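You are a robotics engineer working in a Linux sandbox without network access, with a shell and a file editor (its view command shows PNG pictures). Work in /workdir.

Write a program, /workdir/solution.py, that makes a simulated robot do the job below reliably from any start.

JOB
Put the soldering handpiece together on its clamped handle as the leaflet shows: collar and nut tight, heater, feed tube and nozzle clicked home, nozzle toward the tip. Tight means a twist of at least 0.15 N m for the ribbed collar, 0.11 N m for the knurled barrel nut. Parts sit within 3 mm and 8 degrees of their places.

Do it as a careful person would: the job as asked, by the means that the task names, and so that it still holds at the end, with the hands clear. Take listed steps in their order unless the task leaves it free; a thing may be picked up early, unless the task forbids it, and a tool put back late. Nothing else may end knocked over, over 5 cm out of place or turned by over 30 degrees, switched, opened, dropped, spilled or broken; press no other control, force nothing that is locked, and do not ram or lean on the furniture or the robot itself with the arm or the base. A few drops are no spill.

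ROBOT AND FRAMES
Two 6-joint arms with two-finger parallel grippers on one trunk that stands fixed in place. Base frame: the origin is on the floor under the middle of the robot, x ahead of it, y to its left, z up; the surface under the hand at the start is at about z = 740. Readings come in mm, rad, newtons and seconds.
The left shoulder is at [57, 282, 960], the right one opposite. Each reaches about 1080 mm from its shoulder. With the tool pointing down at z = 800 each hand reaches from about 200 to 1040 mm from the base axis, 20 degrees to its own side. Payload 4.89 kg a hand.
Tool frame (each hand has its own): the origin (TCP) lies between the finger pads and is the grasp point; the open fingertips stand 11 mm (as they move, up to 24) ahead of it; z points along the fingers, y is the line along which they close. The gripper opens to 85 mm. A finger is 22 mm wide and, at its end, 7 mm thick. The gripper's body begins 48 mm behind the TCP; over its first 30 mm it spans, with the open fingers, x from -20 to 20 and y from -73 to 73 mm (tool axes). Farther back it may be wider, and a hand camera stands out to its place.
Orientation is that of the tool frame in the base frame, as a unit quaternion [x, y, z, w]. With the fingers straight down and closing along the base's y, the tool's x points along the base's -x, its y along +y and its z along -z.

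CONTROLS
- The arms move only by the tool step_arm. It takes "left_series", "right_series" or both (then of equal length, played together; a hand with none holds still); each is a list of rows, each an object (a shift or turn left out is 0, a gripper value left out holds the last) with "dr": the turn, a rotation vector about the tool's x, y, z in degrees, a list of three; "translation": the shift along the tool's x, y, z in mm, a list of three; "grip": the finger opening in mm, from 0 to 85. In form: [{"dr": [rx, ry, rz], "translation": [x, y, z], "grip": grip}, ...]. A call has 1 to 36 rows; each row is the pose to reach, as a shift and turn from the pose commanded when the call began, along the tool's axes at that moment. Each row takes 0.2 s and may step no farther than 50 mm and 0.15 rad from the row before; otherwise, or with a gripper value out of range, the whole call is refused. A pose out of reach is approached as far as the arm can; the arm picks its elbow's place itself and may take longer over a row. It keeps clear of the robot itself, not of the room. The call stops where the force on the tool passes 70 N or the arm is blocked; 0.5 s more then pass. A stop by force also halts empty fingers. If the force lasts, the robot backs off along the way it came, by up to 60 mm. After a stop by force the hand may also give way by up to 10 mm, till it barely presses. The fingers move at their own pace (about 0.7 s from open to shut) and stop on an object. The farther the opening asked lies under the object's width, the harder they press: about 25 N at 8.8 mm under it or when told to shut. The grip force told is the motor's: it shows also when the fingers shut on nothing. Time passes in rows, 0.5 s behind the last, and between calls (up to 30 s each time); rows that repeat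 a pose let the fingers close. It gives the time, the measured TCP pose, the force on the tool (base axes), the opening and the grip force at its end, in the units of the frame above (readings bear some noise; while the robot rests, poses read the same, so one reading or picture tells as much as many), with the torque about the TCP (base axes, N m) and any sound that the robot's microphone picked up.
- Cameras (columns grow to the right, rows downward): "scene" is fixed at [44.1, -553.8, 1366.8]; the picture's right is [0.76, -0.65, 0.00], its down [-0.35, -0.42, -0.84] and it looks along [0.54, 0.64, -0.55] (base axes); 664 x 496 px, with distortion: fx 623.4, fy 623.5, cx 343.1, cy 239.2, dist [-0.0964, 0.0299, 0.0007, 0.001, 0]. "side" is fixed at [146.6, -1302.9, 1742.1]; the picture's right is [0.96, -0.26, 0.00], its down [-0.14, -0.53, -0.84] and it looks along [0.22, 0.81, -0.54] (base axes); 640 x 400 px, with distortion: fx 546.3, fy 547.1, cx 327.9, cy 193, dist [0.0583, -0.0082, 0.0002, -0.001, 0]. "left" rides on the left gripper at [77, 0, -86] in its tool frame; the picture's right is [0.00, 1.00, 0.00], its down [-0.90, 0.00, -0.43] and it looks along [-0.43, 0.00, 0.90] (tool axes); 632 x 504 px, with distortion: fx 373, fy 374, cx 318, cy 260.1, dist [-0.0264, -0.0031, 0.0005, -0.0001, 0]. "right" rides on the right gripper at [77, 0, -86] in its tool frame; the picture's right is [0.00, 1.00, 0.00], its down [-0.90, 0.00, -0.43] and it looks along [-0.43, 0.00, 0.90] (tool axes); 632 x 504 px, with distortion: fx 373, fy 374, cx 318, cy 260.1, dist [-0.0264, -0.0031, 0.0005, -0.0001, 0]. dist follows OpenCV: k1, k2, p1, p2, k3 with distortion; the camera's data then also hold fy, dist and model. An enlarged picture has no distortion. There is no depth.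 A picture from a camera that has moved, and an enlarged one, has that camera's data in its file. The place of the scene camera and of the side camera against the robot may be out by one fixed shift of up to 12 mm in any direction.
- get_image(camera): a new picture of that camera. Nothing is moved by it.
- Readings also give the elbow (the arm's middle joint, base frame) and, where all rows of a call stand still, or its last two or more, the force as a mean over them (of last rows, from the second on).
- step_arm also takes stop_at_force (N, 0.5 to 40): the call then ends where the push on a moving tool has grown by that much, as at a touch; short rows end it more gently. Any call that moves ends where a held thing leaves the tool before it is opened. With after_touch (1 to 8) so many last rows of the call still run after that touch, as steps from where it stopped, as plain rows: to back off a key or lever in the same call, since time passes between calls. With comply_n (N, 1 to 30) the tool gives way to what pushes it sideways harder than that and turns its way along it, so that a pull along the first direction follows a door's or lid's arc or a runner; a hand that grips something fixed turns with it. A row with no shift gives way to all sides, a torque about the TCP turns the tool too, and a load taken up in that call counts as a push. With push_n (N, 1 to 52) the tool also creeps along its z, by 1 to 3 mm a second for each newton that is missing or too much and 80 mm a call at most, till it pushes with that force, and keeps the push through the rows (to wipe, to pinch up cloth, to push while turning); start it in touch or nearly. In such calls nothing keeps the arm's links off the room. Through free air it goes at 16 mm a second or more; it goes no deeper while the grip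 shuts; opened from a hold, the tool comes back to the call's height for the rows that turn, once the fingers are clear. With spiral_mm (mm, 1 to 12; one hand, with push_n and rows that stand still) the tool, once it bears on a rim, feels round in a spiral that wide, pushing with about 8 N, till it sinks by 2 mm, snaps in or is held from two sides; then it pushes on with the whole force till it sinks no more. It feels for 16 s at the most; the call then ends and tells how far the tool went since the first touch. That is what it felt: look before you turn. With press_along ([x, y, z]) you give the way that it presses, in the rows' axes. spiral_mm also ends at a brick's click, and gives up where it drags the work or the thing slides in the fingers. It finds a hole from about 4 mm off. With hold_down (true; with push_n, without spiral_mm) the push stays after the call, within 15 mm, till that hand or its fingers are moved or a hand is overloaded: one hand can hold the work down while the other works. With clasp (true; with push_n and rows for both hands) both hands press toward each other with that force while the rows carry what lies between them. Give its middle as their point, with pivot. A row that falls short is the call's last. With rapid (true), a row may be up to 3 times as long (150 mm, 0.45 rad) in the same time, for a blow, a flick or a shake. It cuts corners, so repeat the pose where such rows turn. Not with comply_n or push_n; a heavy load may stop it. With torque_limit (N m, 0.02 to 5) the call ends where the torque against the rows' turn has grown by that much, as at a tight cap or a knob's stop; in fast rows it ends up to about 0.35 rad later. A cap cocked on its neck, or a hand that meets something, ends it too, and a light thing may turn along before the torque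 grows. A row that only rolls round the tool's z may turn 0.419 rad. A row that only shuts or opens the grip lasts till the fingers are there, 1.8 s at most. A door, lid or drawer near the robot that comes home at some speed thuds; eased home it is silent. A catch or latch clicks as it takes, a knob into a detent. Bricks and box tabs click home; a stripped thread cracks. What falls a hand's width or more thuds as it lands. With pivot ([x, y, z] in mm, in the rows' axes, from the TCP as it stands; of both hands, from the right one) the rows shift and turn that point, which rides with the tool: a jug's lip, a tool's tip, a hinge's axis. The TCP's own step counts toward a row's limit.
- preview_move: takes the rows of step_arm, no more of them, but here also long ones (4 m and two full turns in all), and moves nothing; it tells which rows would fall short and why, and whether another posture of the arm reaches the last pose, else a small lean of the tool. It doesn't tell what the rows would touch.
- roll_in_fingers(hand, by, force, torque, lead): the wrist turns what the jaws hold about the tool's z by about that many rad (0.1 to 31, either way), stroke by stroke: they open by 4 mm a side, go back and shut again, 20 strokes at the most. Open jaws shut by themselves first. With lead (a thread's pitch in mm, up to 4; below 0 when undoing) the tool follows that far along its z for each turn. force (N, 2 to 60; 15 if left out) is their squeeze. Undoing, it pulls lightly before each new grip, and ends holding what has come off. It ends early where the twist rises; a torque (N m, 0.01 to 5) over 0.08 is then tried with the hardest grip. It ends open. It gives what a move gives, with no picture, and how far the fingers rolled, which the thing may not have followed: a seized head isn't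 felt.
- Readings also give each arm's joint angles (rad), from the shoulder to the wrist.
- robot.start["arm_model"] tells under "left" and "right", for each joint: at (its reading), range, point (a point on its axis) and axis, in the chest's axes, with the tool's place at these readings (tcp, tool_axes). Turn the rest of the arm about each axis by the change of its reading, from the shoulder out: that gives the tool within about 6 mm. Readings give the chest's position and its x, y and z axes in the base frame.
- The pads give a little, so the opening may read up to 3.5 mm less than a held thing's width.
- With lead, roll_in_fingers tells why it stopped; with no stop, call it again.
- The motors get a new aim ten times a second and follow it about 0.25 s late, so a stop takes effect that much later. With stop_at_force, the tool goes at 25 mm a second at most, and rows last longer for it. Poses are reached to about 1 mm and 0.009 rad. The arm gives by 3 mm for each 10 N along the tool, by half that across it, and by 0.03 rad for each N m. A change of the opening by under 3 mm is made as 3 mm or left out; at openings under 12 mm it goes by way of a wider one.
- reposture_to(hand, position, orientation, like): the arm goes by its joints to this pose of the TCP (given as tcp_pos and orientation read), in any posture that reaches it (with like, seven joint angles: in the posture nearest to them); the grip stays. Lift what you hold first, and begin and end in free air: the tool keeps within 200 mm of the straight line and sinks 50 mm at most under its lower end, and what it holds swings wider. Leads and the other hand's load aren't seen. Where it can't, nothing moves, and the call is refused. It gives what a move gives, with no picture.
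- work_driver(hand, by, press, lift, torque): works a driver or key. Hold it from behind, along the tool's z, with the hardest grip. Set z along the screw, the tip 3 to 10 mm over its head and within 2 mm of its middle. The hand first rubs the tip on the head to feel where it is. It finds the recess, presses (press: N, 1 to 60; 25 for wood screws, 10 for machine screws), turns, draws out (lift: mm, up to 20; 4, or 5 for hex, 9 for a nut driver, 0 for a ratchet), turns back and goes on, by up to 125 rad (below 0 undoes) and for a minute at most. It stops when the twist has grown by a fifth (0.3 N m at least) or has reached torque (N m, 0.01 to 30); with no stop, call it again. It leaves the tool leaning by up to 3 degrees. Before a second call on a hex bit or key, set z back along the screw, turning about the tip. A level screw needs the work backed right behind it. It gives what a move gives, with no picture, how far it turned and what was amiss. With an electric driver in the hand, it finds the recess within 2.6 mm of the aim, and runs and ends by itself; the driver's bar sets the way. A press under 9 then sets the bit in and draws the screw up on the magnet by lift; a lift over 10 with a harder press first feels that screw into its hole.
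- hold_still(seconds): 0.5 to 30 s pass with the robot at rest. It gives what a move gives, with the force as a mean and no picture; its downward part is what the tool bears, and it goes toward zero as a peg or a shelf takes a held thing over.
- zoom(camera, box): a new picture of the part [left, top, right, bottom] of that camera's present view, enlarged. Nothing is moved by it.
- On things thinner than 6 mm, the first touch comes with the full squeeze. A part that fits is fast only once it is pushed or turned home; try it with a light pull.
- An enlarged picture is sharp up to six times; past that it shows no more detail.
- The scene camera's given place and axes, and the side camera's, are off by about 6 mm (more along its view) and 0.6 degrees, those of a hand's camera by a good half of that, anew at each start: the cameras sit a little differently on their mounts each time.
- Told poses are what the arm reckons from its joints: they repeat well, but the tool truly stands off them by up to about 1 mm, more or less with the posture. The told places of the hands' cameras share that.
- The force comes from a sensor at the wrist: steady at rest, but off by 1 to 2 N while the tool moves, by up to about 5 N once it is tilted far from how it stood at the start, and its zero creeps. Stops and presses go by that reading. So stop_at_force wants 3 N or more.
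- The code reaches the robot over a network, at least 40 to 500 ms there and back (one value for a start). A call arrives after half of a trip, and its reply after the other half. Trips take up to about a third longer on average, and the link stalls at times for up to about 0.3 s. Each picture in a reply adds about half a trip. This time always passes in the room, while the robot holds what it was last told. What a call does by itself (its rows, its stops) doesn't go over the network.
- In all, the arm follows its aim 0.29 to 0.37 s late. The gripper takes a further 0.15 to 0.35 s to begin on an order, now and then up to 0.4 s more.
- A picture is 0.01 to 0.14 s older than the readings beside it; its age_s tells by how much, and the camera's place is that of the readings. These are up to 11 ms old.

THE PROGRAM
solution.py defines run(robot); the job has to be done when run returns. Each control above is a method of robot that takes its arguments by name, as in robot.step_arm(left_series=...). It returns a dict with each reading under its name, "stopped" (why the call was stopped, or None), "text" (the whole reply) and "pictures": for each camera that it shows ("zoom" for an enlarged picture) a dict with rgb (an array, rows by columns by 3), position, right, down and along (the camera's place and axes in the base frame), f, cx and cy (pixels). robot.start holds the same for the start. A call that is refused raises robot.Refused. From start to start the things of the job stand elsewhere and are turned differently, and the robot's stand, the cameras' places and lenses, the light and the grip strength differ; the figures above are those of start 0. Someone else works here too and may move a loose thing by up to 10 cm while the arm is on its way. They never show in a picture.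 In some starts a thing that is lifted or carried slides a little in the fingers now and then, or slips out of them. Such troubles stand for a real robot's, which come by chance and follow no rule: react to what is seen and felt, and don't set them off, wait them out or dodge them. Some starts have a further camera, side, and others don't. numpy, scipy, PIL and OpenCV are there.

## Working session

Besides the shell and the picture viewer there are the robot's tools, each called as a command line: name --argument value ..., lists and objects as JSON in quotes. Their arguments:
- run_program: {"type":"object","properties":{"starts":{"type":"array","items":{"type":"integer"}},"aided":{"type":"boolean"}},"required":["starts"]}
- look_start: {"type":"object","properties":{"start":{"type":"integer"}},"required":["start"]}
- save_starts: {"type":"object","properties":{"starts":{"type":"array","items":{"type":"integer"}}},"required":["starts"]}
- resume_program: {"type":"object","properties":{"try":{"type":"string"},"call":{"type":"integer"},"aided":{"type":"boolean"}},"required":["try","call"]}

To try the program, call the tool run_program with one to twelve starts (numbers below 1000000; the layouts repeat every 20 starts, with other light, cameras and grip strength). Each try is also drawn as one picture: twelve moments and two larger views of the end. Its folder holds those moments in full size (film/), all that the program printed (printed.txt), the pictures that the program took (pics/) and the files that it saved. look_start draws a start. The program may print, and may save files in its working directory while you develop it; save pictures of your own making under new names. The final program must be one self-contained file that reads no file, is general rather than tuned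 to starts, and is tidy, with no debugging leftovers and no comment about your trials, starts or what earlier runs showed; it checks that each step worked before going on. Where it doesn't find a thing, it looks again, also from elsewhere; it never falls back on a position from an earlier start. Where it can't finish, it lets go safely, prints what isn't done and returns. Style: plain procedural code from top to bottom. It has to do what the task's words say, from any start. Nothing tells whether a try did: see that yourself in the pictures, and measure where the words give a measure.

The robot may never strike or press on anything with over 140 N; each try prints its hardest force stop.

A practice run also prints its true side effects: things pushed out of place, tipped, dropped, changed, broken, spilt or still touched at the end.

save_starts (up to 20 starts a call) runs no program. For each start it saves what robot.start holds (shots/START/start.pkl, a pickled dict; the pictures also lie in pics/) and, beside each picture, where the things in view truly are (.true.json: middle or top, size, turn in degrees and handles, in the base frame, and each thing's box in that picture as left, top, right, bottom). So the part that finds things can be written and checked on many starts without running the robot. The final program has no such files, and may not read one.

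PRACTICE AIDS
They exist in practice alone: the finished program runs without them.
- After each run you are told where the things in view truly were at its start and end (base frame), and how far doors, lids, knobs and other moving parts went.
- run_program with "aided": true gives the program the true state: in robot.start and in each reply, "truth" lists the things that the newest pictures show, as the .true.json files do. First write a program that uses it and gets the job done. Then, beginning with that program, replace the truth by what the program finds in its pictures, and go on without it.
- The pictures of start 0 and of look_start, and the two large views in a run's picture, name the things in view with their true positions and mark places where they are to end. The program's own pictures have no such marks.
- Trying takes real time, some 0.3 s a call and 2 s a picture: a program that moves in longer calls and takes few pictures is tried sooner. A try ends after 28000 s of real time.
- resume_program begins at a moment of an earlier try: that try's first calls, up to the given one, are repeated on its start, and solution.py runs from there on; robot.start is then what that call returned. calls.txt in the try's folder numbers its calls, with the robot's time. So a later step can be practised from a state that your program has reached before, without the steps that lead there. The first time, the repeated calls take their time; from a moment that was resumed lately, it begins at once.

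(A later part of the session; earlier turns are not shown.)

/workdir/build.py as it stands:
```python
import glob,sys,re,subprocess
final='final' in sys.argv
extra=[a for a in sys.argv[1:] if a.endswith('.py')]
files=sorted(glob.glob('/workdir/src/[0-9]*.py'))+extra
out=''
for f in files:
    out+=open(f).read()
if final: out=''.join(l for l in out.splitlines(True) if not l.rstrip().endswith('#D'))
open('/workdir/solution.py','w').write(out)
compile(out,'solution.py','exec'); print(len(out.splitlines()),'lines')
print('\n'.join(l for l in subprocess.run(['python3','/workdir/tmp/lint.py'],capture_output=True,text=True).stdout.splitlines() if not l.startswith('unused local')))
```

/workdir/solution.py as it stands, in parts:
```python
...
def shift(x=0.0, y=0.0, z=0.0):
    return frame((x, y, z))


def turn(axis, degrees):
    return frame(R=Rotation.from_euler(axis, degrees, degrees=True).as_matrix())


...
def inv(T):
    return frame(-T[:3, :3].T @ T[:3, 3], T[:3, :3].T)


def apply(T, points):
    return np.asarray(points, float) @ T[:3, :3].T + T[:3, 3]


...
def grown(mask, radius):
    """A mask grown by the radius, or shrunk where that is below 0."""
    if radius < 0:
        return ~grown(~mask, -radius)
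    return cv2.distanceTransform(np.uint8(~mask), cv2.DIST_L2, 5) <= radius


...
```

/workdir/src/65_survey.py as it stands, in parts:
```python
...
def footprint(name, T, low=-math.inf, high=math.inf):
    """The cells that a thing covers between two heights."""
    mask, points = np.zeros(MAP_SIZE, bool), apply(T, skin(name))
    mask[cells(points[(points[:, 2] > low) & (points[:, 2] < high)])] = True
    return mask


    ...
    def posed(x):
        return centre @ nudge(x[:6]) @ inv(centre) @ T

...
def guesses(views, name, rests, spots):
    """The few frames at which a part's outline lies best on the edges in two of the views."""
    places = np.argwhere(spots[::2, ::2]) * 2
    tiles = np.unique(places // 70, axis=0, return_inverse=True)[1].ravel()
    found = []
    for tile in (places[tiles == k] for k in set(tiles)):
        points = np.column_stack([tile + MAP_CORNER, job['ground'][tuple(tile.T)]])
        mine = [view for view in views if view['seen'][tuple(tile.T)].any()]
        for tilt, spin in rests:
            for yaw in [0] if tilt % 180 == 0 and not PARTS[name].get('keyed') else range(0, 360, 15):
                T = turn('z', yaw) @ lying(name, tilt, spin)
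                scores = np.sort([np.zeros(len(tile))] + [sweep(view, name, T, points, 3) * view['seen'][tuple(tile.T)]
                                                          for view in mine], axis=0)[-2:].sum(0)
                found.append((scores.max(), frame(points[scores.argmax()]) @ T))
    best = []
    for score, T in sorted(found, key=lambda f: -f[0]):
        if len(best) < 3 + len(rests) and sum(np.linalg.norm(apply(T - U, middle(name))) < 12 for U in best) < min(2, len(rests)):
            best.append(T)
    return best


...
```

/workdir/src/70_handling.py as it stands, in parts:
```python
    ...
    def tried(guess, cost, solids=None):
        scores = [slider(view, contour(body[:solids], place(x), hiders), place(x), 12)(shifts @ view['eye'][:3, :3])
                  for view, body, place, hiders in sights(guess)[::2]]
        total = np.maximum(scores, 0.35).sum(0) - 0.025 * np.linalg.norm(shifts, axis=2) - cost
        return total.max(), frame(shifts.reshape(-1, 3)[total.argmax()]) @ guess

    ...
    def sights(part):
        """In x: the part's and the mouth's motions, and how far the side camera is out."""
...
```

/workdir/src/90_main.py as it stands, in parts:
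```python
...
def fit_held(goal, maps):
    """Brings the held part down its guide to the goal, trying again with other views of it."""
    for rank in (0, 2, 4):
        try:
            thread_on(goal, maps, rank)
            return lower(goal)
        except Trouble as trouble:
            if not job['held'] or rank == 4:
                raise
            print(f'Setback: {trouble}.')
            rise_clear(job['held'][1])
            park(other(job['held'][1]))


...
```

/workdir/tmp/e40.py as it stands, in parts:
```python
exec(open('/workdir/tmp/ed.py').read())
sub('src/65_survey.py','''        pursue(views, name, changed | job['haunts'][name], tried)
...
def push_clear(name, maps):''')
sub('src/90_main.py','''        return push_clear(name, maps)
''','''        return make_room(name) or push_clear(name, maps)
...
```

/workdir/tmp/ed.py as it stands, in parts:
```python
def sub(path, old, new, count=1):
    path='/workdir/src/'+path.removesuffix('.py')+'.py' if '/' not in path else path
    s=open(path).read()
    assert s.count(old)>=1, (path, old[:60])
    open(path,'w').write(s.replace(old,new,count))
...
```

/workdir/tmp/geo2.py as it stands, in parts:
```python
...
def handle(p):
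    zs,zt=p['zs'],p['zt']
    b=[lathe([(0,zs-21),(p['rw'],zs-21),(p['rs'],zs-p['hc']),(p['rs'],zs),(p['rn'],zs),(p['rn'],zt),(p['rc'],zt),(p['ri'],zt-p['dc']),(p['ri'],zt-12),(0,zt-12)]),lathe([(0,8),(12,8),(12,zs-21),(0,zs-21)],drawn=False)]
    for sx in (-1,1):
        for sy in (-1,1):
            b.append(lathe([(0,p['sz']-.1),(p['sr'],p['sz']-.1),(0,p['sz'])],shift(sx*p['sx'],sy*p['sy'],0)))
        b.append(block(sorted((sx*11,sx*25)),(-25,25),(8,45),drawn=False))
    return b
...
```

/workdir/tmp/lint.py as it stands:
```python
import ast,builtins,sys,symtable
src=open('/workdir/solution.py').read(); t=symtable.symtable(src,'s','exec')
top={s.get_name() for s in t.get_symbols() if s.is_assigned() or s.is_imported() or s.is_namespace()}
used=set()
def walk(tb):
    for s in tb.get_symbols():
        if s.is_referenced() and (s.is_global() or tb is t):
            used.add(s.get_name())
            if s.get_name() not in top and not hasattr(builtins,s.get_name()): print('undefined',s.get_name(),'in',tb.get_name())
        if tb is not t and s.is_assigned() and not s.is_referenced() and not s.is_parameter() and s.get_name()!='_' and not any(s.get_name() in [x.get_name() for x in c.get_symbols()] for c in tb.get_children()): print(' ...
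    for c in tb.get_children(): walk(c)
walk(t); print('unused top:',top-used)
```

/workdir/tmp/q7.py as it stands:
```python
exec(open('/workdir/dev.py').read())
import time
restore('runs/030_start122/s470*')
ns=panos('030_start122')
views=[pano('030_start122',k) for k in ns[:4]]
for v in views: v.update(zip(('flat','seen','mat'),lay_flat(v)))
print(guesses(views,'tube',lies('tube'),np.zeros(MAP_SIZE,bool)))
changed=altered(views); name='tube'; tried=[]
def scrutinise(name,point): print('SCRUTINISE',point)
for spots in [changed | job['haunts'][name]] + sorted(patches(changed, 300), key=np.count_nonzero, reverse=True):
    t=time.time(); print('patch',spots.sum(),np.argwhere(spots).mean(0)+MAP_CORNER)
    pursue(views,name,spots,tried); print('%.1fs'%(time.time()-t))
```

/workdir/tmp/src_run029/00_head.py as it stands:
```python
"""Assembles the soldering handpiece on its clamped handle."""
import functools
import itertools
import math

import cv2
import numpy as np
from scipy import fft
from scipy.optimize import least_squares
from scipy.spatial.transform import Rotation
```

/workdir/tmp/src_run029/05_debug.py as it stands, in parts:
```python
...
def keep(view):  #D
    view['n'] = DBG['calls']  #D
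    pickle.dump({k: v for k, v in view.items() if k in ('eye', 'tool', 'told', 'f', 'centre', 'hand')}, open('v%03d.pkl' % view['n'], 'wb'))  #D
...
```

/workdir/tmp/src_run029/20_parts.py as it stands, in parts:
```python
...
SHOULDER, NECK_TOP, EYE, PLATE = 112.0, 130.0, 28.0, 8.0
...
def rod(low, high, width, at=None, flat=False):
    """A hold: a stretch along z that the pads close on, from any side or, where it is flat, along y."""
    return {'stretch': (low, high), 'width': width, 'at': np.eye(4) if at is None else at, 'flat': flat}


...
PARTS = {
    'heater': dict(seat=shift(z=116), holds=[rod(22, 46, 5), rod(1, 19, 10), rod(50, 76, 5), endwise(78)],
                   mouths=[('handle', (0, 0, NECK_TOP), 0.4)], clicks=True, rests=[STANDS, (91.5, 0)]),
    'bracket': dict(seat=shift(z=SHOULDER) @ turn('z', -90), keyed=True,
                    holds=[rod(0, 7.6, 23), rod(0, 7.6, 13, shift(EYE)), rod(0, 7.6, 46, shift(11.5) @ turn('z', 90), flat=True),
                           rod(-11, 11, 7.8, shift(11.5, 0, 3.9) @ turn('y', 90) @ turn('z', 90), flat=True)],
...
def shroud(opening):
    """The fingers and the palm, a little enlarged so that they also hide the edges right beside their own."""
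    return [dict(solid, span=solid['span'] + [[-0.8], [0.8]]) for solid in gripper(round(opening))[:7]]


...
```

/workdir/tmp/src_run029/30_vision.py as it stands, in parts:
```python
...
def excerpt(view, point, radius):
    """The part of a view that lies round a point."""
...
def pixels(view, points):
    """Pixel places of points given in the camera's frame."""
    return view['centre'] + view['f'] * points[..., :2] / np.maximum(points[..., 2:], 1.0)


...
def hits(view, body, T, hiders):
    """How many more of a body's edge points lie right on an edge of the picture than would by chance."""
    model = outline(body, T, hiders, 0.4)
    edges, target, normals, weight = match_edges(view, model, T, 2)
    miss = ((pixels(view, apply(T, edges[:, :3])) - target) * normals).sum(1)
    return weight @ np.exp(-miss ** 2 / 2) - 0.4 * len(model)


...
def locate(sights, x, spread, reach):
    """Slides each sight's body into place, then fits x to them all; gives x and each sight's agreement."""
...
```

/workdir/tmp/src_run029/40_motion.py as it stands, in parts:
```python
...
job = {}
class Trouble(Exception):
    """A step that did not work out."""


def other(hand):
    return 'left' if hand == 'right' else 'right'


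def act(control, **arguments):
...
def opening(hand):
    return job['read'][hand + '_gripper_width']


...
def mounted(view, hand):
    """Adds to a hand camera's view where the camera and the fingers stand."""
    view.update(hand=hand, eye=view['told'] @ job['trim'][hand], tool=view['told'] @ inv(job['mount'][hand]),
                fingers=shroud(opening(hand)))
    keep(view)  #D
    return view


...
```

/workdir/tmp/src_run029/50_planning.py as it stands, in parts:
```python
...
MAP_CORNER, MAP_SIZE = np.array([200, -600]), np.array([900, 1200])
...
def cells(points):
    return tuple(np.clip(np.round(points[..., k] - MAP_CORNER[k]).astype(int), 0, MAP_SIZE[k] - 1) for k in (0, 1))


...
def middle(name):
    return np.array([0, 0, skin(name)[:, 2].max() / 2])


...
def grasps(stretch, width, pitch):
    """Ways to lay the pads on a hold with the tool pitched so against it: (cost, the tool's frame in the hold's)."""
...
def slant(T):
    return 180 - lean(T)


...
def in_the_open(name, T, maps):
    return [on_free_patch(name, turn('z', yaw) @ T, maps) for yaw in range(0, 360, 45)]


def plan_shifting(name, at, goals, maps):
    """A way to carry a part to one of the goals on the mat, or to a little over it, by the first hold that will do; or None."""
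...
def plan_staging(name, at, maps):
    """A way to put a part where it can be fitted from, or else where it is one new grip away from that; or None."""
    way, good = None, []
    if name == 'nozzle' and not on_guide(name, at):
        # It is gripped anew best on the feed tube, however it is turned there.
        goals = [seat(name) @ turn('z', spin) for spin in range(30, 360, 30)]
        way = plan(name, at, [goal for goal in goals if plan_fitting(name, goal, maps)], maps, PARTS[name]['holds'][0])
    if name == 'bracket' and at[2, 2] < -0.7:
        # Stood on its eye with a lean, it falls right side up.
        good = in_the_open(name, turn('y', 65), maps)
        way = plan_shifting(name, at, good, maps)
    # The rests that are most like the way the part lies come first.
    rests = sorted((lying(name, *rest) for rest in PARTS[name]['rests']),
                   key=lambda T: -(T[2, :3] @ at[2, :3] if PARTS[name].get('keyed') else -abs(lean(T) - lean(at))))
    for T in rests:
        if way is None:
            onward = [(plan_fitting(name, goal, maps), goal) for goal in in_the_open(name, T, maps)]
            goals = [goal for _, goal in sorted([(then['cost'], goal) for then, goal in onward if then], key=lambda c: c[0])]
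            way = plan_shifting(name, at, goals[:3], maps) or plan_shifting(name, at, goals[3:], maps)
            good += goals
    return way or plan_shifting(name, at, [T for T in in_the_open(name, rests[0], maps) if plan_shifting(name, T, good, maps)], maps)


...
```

```bash
cd /workdir && cat > tmp/lint2.py <<'EOF'
import ast
tree=ast.parse(open('/workdir/solution.py').read())
for f in ast.walk(tree):
    if isinstance(f,ast.FunctionDef):
        st={n.id for n in ast.walk(f) if isinstance(n,ast.Name) and isinstance(n.ctx,ast.Store)}|{a.arg for a in f.args.args}
        ld={n.id for n in ast.walk(f) if isinstance(n,ast.Name) and isinstance(n.ctx,ast.Load)}
        if st-ld-{'_'}: print(f.name,st-ld-{'_'})
print([f.name for f in tree.body if isinstance(f,ast.FunctionDef) and not ast.get_docstring(f)])
EOF
python3 tmp/lint2.py; awk 'length($0)>126 {print FILENAME":"FNR": "$0}' src/[0-9]*.py | grep -v '#D$'; cat src/05_debug.py
```

```text
guesses {'score'}
['frame', 'shift', 'turn', 'inv', 'apply', 'rotvec', 'heading', 'wrap', 'block', 'segment', 'endwise', 'gripper', 'gripper_skin', 'edge_pixels', 'in_picture', 'sample', 'doubled', 'other', 'act', 'tool', 'opening', 'at_height', 'set_fingers', 'parked', 'park', 'camera', 'cells', 'skin', 'middle', 'finger_gap', 'slant', 'seat', 'on_guide', 'in_the_open', 'facing', 'disc', 'lies', 'height_of_held', 'points_right', 'run']
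src/20_parts.py:62:                     holds=[rod(0, 7.6, 23), rod(0, 7.6, 13, shift(EYE)), rod(0, 7.6, 46, shift(11.5) @ turn('z', 90), flat=True),
src/30_vision.py:26:     left, top, right, bottom = np.maximum(0, [pixels(view, q) + s * radius * view['f'] / q[2] for s in (-1, 1)]).astype(int).ravel()
src/30_vision.py:134:     scale, origin = np.float32(view['f'] / shrink) / (q[2] + steps[2, :, None]), np.float32((view['centre'] + 0.5) / shrink - 0.5)
src/50_planning.py:104:     for aside, depth in itertools.product((0, -3, 3, -6, 6, -8, 8, -9.5, 9.5), [*np.arange(-1, 4, 0.5), *np.arange(4, 20, 1.5)]):
src/50_planning.py:110:             found.append(((max(0, min(12, high - low) - len(held) / 4) / 4) ** 2 + (held[:, 0].mean() / 10) ** 2 + max(0, 3 - bite)
src/50_planning.py:142:         if abs((start @ rough)[2, 1]) < (0.4 if hold['flat'] else 0.2) and slant(start @ rough) < 56 and grasps(hold['stretch'], hold['width'], pitch):
src/50_planning.py:224:     """A way to carry a part to one of the goals on the mat, or to a little over it, by the first hold that will do; or None."""
src/50_planning.py:252:     return way or plan_shifting(name, at, [T for T in in_the_open(name, rests[0], maps) if plan_shifting(name, T, good, maps)], maps)
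src/65_survey.py:21:     return np.any([np.zeros(MAP_SIZE, bool)] + [footprint(name, T) for name, T in job['things'].items() if name in job['loose']], axis=0)
src/65_survey.py:102:     return score, shift(z=-gap * (gap < 3.5)) @ posed(x), sum(hits(view, body, place(x), hiders) for view, body, place, hiders in sights)
src/65_survey.py:121:         if len(best) < 3 + len(rests) and sum(np.linalg.norm(apply(T - U, middle(name))) < 12 for U in best) < min(2, len(rests)):
src/65_survey.py:129:     views = [excerpt(view, centre[:3, 3], middle(name)[2] + 40) for view in views if view['seen'][cells(centre[None, :3, 3])][0]]
src/65_survey.py:234:         job['haunts'] = {name: grown(footprint(name, job['things'][name]), 4) if name in job['things'] else spots for name in PARTS}
src/70_handling.py:160:             return max((tried(guess @ turn('z', a), 0.003 * abs(a)) for a in (range(-24, 25, 2) if name == 'bracket' else [0])),
src/70_handling.py:171:         return max((tried(pads @ turn('y', a) @ inv(pads) @ guess, 0.06 * (a != 0) + 0.004 * abs(a)) for a in range(-30, 31, 2)),
src/70_handling.py:219:             x, scores = max((x, scores), locate(sights(part), np.r_[x[:6], prior[6:]], (2, 2, 2) + spread[3:], 3.5), key=lambda f: sum(f[1]))
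import pickle, time, zlib  #D
np.set_printoptions(precision=2, suppress=True, linewidth=170)  #D
DBG = {'n': 0, 'calls': 0}  #D
def trace(control, arguments, reply):  #D
    DBG['calls'] += 1  #D
    if control in ('zoom', 'get_image'): return  #D
    extra = [l for l in reply['text'].split('\n') if not l.startswith(('left_', 'right_', 'chest', 'time_s')) and 'joints allow' not in l]  #D
    a = {k: (len(v) if k.endswith('series') else v) for k, v in arguments.items()}  #D
    h = arguments.get('hand') or ('left' if 'left_series' in arguments else 'right')  #D
    if extra or len(a) > 1: print('   #%d t=%.0f' % (DBG['calls'], reply.get('time_s', 0)), control, a, reply.get(h + '_tcp_pos'), 'F', reply.get(h + '_contact_force'), 'w', reply.get(h + '_gripper_width'), '|', ' '.join(extra)[:500])  #D
def keep(view):  #D
    view['n'] = DBG['calls']  #D
    pickle.dump({k: v for k, v in view.items() if k in ('eye', 'tool', 'told', 'f', 'centre', 'hand')}, open('v%03d.pkl' % view['n'], 'wb'))  #D
def show(tag, view, items=()):  #D
    im = (255 * (view['rgb'][..., ::-1] / 255.) ** .7).astype(np.uint8).copy()  #D
    for k, (body, T, hid) in enumerate(items):  #D
        uv, _ = edge_pixels(view, outline(body, T, hid, 1.0), T)  #D
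        for u in uv[in_picture(view, uv)]: cv2.circle(im, tuple(np.round(u * 16).astype(int)), 13, [(0, 0, 255), (255, 0, 255), (0, 255, 255), (255, 255, 0)][k % 4], -1, cv2.LINE_AA, 4)  #D
    cv2.imwrite('d%03d_%s.jpg' % (view['n'], tag), im)  #D
def show_sights(tag, sights, x):  #D
    for n in {s[0]['n'] for s in sights}:  #D
        mine = [s for s in sights if s[0]['n'] == n]  #D
        show(tag, mine[0][0], [(b, p(x), h) for _, b, p, h in mine])  #D
def snap(tag):  #D
    open('s%03d_%s.pkl.z' % (DBG['calls'], tag), 'wb').write(zlib.compress(pickle.dumps({k: v for k, v in job.items() if k not in ('robot', 'read', 'views')} | {'read': {k: v for k, v in job['read'].items() if k != 'pictures'}})))  #D
    print('== snap', tag, 'call', DBG['calls'], 't', job['read']['time_s'], 'cpu %.0f' % time.process_time())  #D
import builtins  #D
def start_log():  #D
    log = open('log.txt', 'w')  #D
    def both(*a, **k):  #D
        builtins.print(*a, file=log, flush=True)  #D
        if str(a[0]).startswith(('Setback', 'Giving', 'Not done', 'The hand')): builtins.print('#%d' % DBG['calls'], *a)  #D
    globals()['print'] = both  #D
```

```bash
cd /workdir && cp -r src tmp/src_pre_e41 && cat > tmp/e41.py <<'EOF'
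exec(open('/workdir/tmp/ed.py').read())
sub('src/00_head.py','"""Assembles the soldering handpiece on its clamped handle."""','''"""Assembles the soldering handpiece on its clamped handle.

The hand cameras find the handle and the parts by fitting outlines of their shapes to the pictures. One hand then
brings each part onto the handle while the other one watches from the side, and every step is checked before the next.
"""''')
sub('src/20_parts.py',"""holds=[rod(0, 7.6, 23), rod(0, 7.6, 13, shift(EYE)), rod(0, 7.6, 46, shift(11.5) @ turn('z', 90), flat=True),
""","""holds=[rod(0, 7.6, 23), rod(0, 7.6, 13, shift(EYE)),
                           rod(0, 7.6, 46, shift(11.5) @ turn('z', 90), flat=True),
""")
sub('src/30_vision.py',"""    left, top, right, bottom = np.maximum(0, [pixels(view, q) + s * radius * view['f'] / q[2] for s in (-1, 1)]).astype(int).ravel()
""","""    corners = [pixels(view, q) + s * radius * view['f'] / q[2] for s in (-1, 1)]
    left, top, right, bottom = np.maximum(0, corners).astype(int).ravel()
""")
sub('src/30_vision.py',"""    scale, origin = np.float32(view['f'] / shrink) / (q[2] + steps[2, :, None]), np.float32((view['centre'] + 0.5) / shrink - 0.5)
""","""    scale = np.float32(view['f'] / shrink) / (q[2] + steps[2, :, None])
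    origin = np.float32((view['centre'] + 0.5) / shrink - 0.5)
""")
sub('src/50_planning.py',"""    for aside, depth in itertools.product((0, -3, 3, -6, 6, -8, 8, -9.5, 9.5), [*np.arange(-1, 4, 0.5), *np.arange(4, 20, 1.5)]):
""","""    depths = [*np.arange(-1, 4, 0.5), *np.arange(4, 20, 1.5)]
    for aside, depth in itertools.product((0, -3, 3, -6, 6, -8, 8, -9.5, 9.5), depths):
""")
sub('src/50_planning.py',"""            found.append(((max(0, min(12, high - low) - len(held) / 4) / 4) ** 2 + (held[:, 0].mean() / 10) ** 2 + max(0, 3 - bite)
""","""            uncovered = max(0, min(12, high - low) - len(held) / 4)
            found.append(((uncovered / 4) ** 2 + (held[:, 0].mean() / 10) ** 2 + max(0, 3 - bite)
""")
sub('src/50_planning.py',"""        if abs((start @ rough)[2, 1]) < (0.4 if hold['flat'] else 0.2) and slant(start @ rough) < 56 and grasps(hold['stretch'], hold['width'], pitch):
""","""        closes_level = abs((start @ rough)[2, 1]) < (0.4 if hold['flat'] else 0.2)
        if closes_level and slant(start @ rough) < 56 and grasps(hold['stretch'], hold['width'], pitch):
""")
sub('src/50_planning.py',"A way to carry a part to one of the goals on the mat, or to a little over it, by the first hold that will do; or None.","A way to carry a part to a goal on the mat, or to a little over it, by the first hold that will do; or None.")
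sub('src/50_planning.py',"""    return way or plan_shifting(name, at, [T for T in in_the_open(name, rests[0], maps) if plan_shifting(name, T, good, maps)], maps)
""","""    if way is None:
        halfway = [T for T in in_the_open(name, rests[0], maps) if plan_shifting(name, T, good, maps)]
        way = plan_shifting(name, at, halfway, maps)
    return way
""")
sub('src/65_survey.py',"""    return np.any([np.zeros(MAP_SIZE, bool)] + [footprint(name, T) for name, T in job['things'].items() if name in job['loose']], axis=0)
""","""    masks = [footprint(name, T) for name, T in job['things'].items() if name in job['loose']]
    return np.any([np.zeros(MAP_SIZE, bool)] + masks, axis=0)
""")
sub('src/65_survey.py',"""    return score, shift(z=-gap * (gap < 3.5)) @ posed(x), sum(hits(view, body, place(x), hiders) for view, body, place, hiders in sights)
""","""    on_edges = sum(hits(view, body, place(x), hiders) for view, body, place, hiders in sights)
    return score, shift(z=-gap * (gap < 3.5)) @ posed(x), on_edges
""")
sub('src/65_survey.py',"""    for score, T in sorted(found, key=lambda f: -f[0]):
        if len(best) < 3 + len(rests) and sum(np.linalg.norm(apply(T - U, middle(name))) < 12 for U in best) < min(2, len(rests)):
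""","""    for _, T in sorted(found, key=lambda f: -f[0]):
        alike = sum(np.linalg.norm(apply(T - U, middle(name))) < 12 for U in best)
        if len(best) < 3 + len(rests) and alike < min(2, len(rests)):
""")
sub('src/65_survey.py',"""    views = [excerpt(view, centre[:3, 3], middle(name)[2] + 40) for view in views if view['seen'][cells(centre[None, :3, 3])][0]]
""","""    views = [excerpt(view, centre[:3, 3], middle(name)[2] + 40)
             for view in views if view['seen'][cells(centre[None, :3, 3])][0]]
""")
sub('src/65_survey.py',"""        job['haunts'] = {name: grown(footprint(name, job['things'][name]), 4) if name in job['things'] else spots for name in PARTS}
""","""        job['haunts'] = {name: grown(footprint(name, job['things'][name]), 4) if name in job['things'] else spots
                         for name in PARTS}
""")
sub('src/70_handling.py',"""            return max((tried(guess @ turn('z', a), 0.003 * abs(a)) for a in (range(-24, 25, 2) if name == 'bracket' else [0])),
                       key=lambda t: t[0])
""","""            spins = range(-24, 25, 2) if name == 'bracket' else [0]
            return max((tried(guess @ turn('z', a), 0.003 * abs(a)) for a in spins), key=lambda t: t[0])
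""")
sub('src/70_handling.py',"""        return max((tried(pads @ turn('y', a) @ inv(pads) @ guess, 0.06 * (a != 0) + 0.004 * abs(a)) for a in range(-30, 31, 2)),
                   key=lambda t: t[0])
""","""        return max((tried(pads @ turn('y', a) @ inv(pads) @ guess, 0.06 * (a != 0) + 0.004 * abs(a))
                    for a in range(-30, 31, 2)), key=lambda t: t[0])
""")
sub('src/70_handling.py',"""            x, scores = max((x, scores), locate(sights(part), np.r_[x[:6], prior[6:]], (2, 2, 2) + spread[3:], 3.5), key=lambda f: sum(f[1]))
""","""            afresh = locate(sights(part), np.r_[x[:6], prior[6:]], (2, 2, 2) + spread[3:], 3.5)
            x, scores = max((x, scores), afresh, key=lambda f: sum(f[1]))
""")
sub('src/40_motion.py',"""    view.update(hand=hand, eye=view['told'] @ job['trim'][hand], tool=view['told'] @ inv(job['mount'][hand]),
                fingers=shroud(opening(hand)))
    keep(view)  #D
""","""    view.update(eye=view['told'] @ job['trim'][hand], tool=view['told'] @ inv(job['mount'][hand]),
                fingers=shroud(opening(hand)))
    view['hand'] = hand; keep(view)  #D
""")
sub('src/40_motion.py','''    """A step that did not work out."""

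''','''    """A step that did not work out."""


# A picture from which nothing can be worked out is a setback like any other.
SETBACKS = (Trouble, ValueError, cv2.error)

''')
sub('src/90_main.py',"""        except Trouble as trouble:
            print(f'Setback: {trouble}.')
            if job['held'] or""","""        except SETBACKS as trouble:
            print(f'Setback: {trouble}.')
            if job['held'] or""")
sub('src/90_main.py',"""    except Trouble as trouble:
        print(f'Giving up""","""    except SETBACKS as trouble:
        print(f'Giving up""")
EOF
./py tmp/e41.py && python3 build.py final && python3 tmp/lint2.py | head -3; grep -n "view\['hand'\]\|own\['hand'\]" solution.py; sed -n '/^class Trouble/,/^def other/p' solution.py; awk '{print length($0)}' solution.py | sort -n | tail -3; diff -r tmp/src_pre_e41 src | grep -c '^>'; ./py tmp/q3.py 122
```

```text
1902 lines
unused top: {'run'}
['frame', 'shift', 'turn', 'inv', 'apply', 'rotvec', 'heading', 'wrap', 'block', 'segment', 'endwise', 'gripper', 'gripper_skin', 'edge_pixels', 'in_picture', 'sample', 'doubled', 'other', 'act', 'tool', 'opening', 'at_height', 'set_fingers', 'parked', 'park', 'camera', 'cells', 'skin', 'middle', 'finger_gap', 'slant', 'seat', 'on_guide', 'in_the_open', 'facing', 'disc', 'lies', 'height_of_held', 'points_right', 'run']
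class Trouble(Exception):
    """A step that did not work out."""


# A picture from which nothing can be worked out is a setback like any other.
SETBACKS = (Trouble, ValueError, cv2.error)


def other(hand):
124
124
125
47
122 tube 100s NONE
```

```bash
cd /workdir && ./py tmp/q7.py | head -12; timeout 200 ./py tmp/g4.py 029 nozzle first 113 114 2>&1 | tail -8;  timeout 200 ./py tmp/g4.py 029 bracket first 113 2>&1 | tail -4; python3 build.py final; cp solution.py tmp/sol_final_a.py; rm -rf tmp/src_final_a; cp -r src tmp/src_final_a; df -h /workdir | tail -1
```

```text
[]
patch 13760 [554.07 -35.27]
       tube [ 638.   -112.    779.87] tilt 0 0.31 [0.19 0.27 0.53 0.   0.   0.  ]
       tube [586.    28.   753.17] tilt 90 0.31 [ 0.75  0.86  1.15 -0.3  -0.   -1.81]
       tube [586.    32.   753.17] tilt 90 0.33 [ 0.57 -1.3   1.18  1.28 -0.01 -1.18]
       tube [ 638.   -110.    779.87] tilt 0 0.31 [ 0.18 -1.21  0.54  0.   -0.    0.  ]
       tube [578.    28.   779.87] tilt 0 0.27 [-0.97  0.73  0.34 -0.   -0.   -0.01]
SCRUTINISE [586.57  30.7  753.7 ]
SCRUTINISE [ 638.18 -111.21  779.87]
7.9s
patch 2496 [ 606.25 -159.42]
       tube [ 602.   -154.    745.17] tilt 90 0.27 [ 0.23 -0.79 -0.13 -0.32  0.32  0.39]
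113 370 spout 0.96 0.0 || spout 0.96 0.0 || spout 0.50 -10.5 || spout 0.50 -10.5 || gauge nozzle wide [0.81 0.77 0.53 0.71] slid [-0.41 -0.82 -0.01] [-0.06  0.38  0.03] [-0.25 -0.86  0.33] [-0.3   1.78  0.06] [207, 171, 82, 127]
114 384 spout 0.95 1.0 || spout 0.95 0.0 || spout 0.46 -4.5 || spout 0.46 -4.5 || gauge nozzle wide [0.78 0.73 0.48 0.64] slid [-0.63 -0.89 -0.21] [-0.74  0.38 -0.41] [-0.38 -0.51  0.25] [-0.05  2.61  0.  ] [205, 172, 88, 129]
113 120 gauge bracket wide [0.76 0.89 0.74 0.68] slid [-0.78  1.08 -0.89] [ 0.3  -0.41  1.24] [0.46 0.47 0.63] [-0.72 -1.41 -1.47] [278, 111, 224, 81]
1902 lines
unused top: {'run'}
/dev/vda        252G   16G   66G  20% /
```

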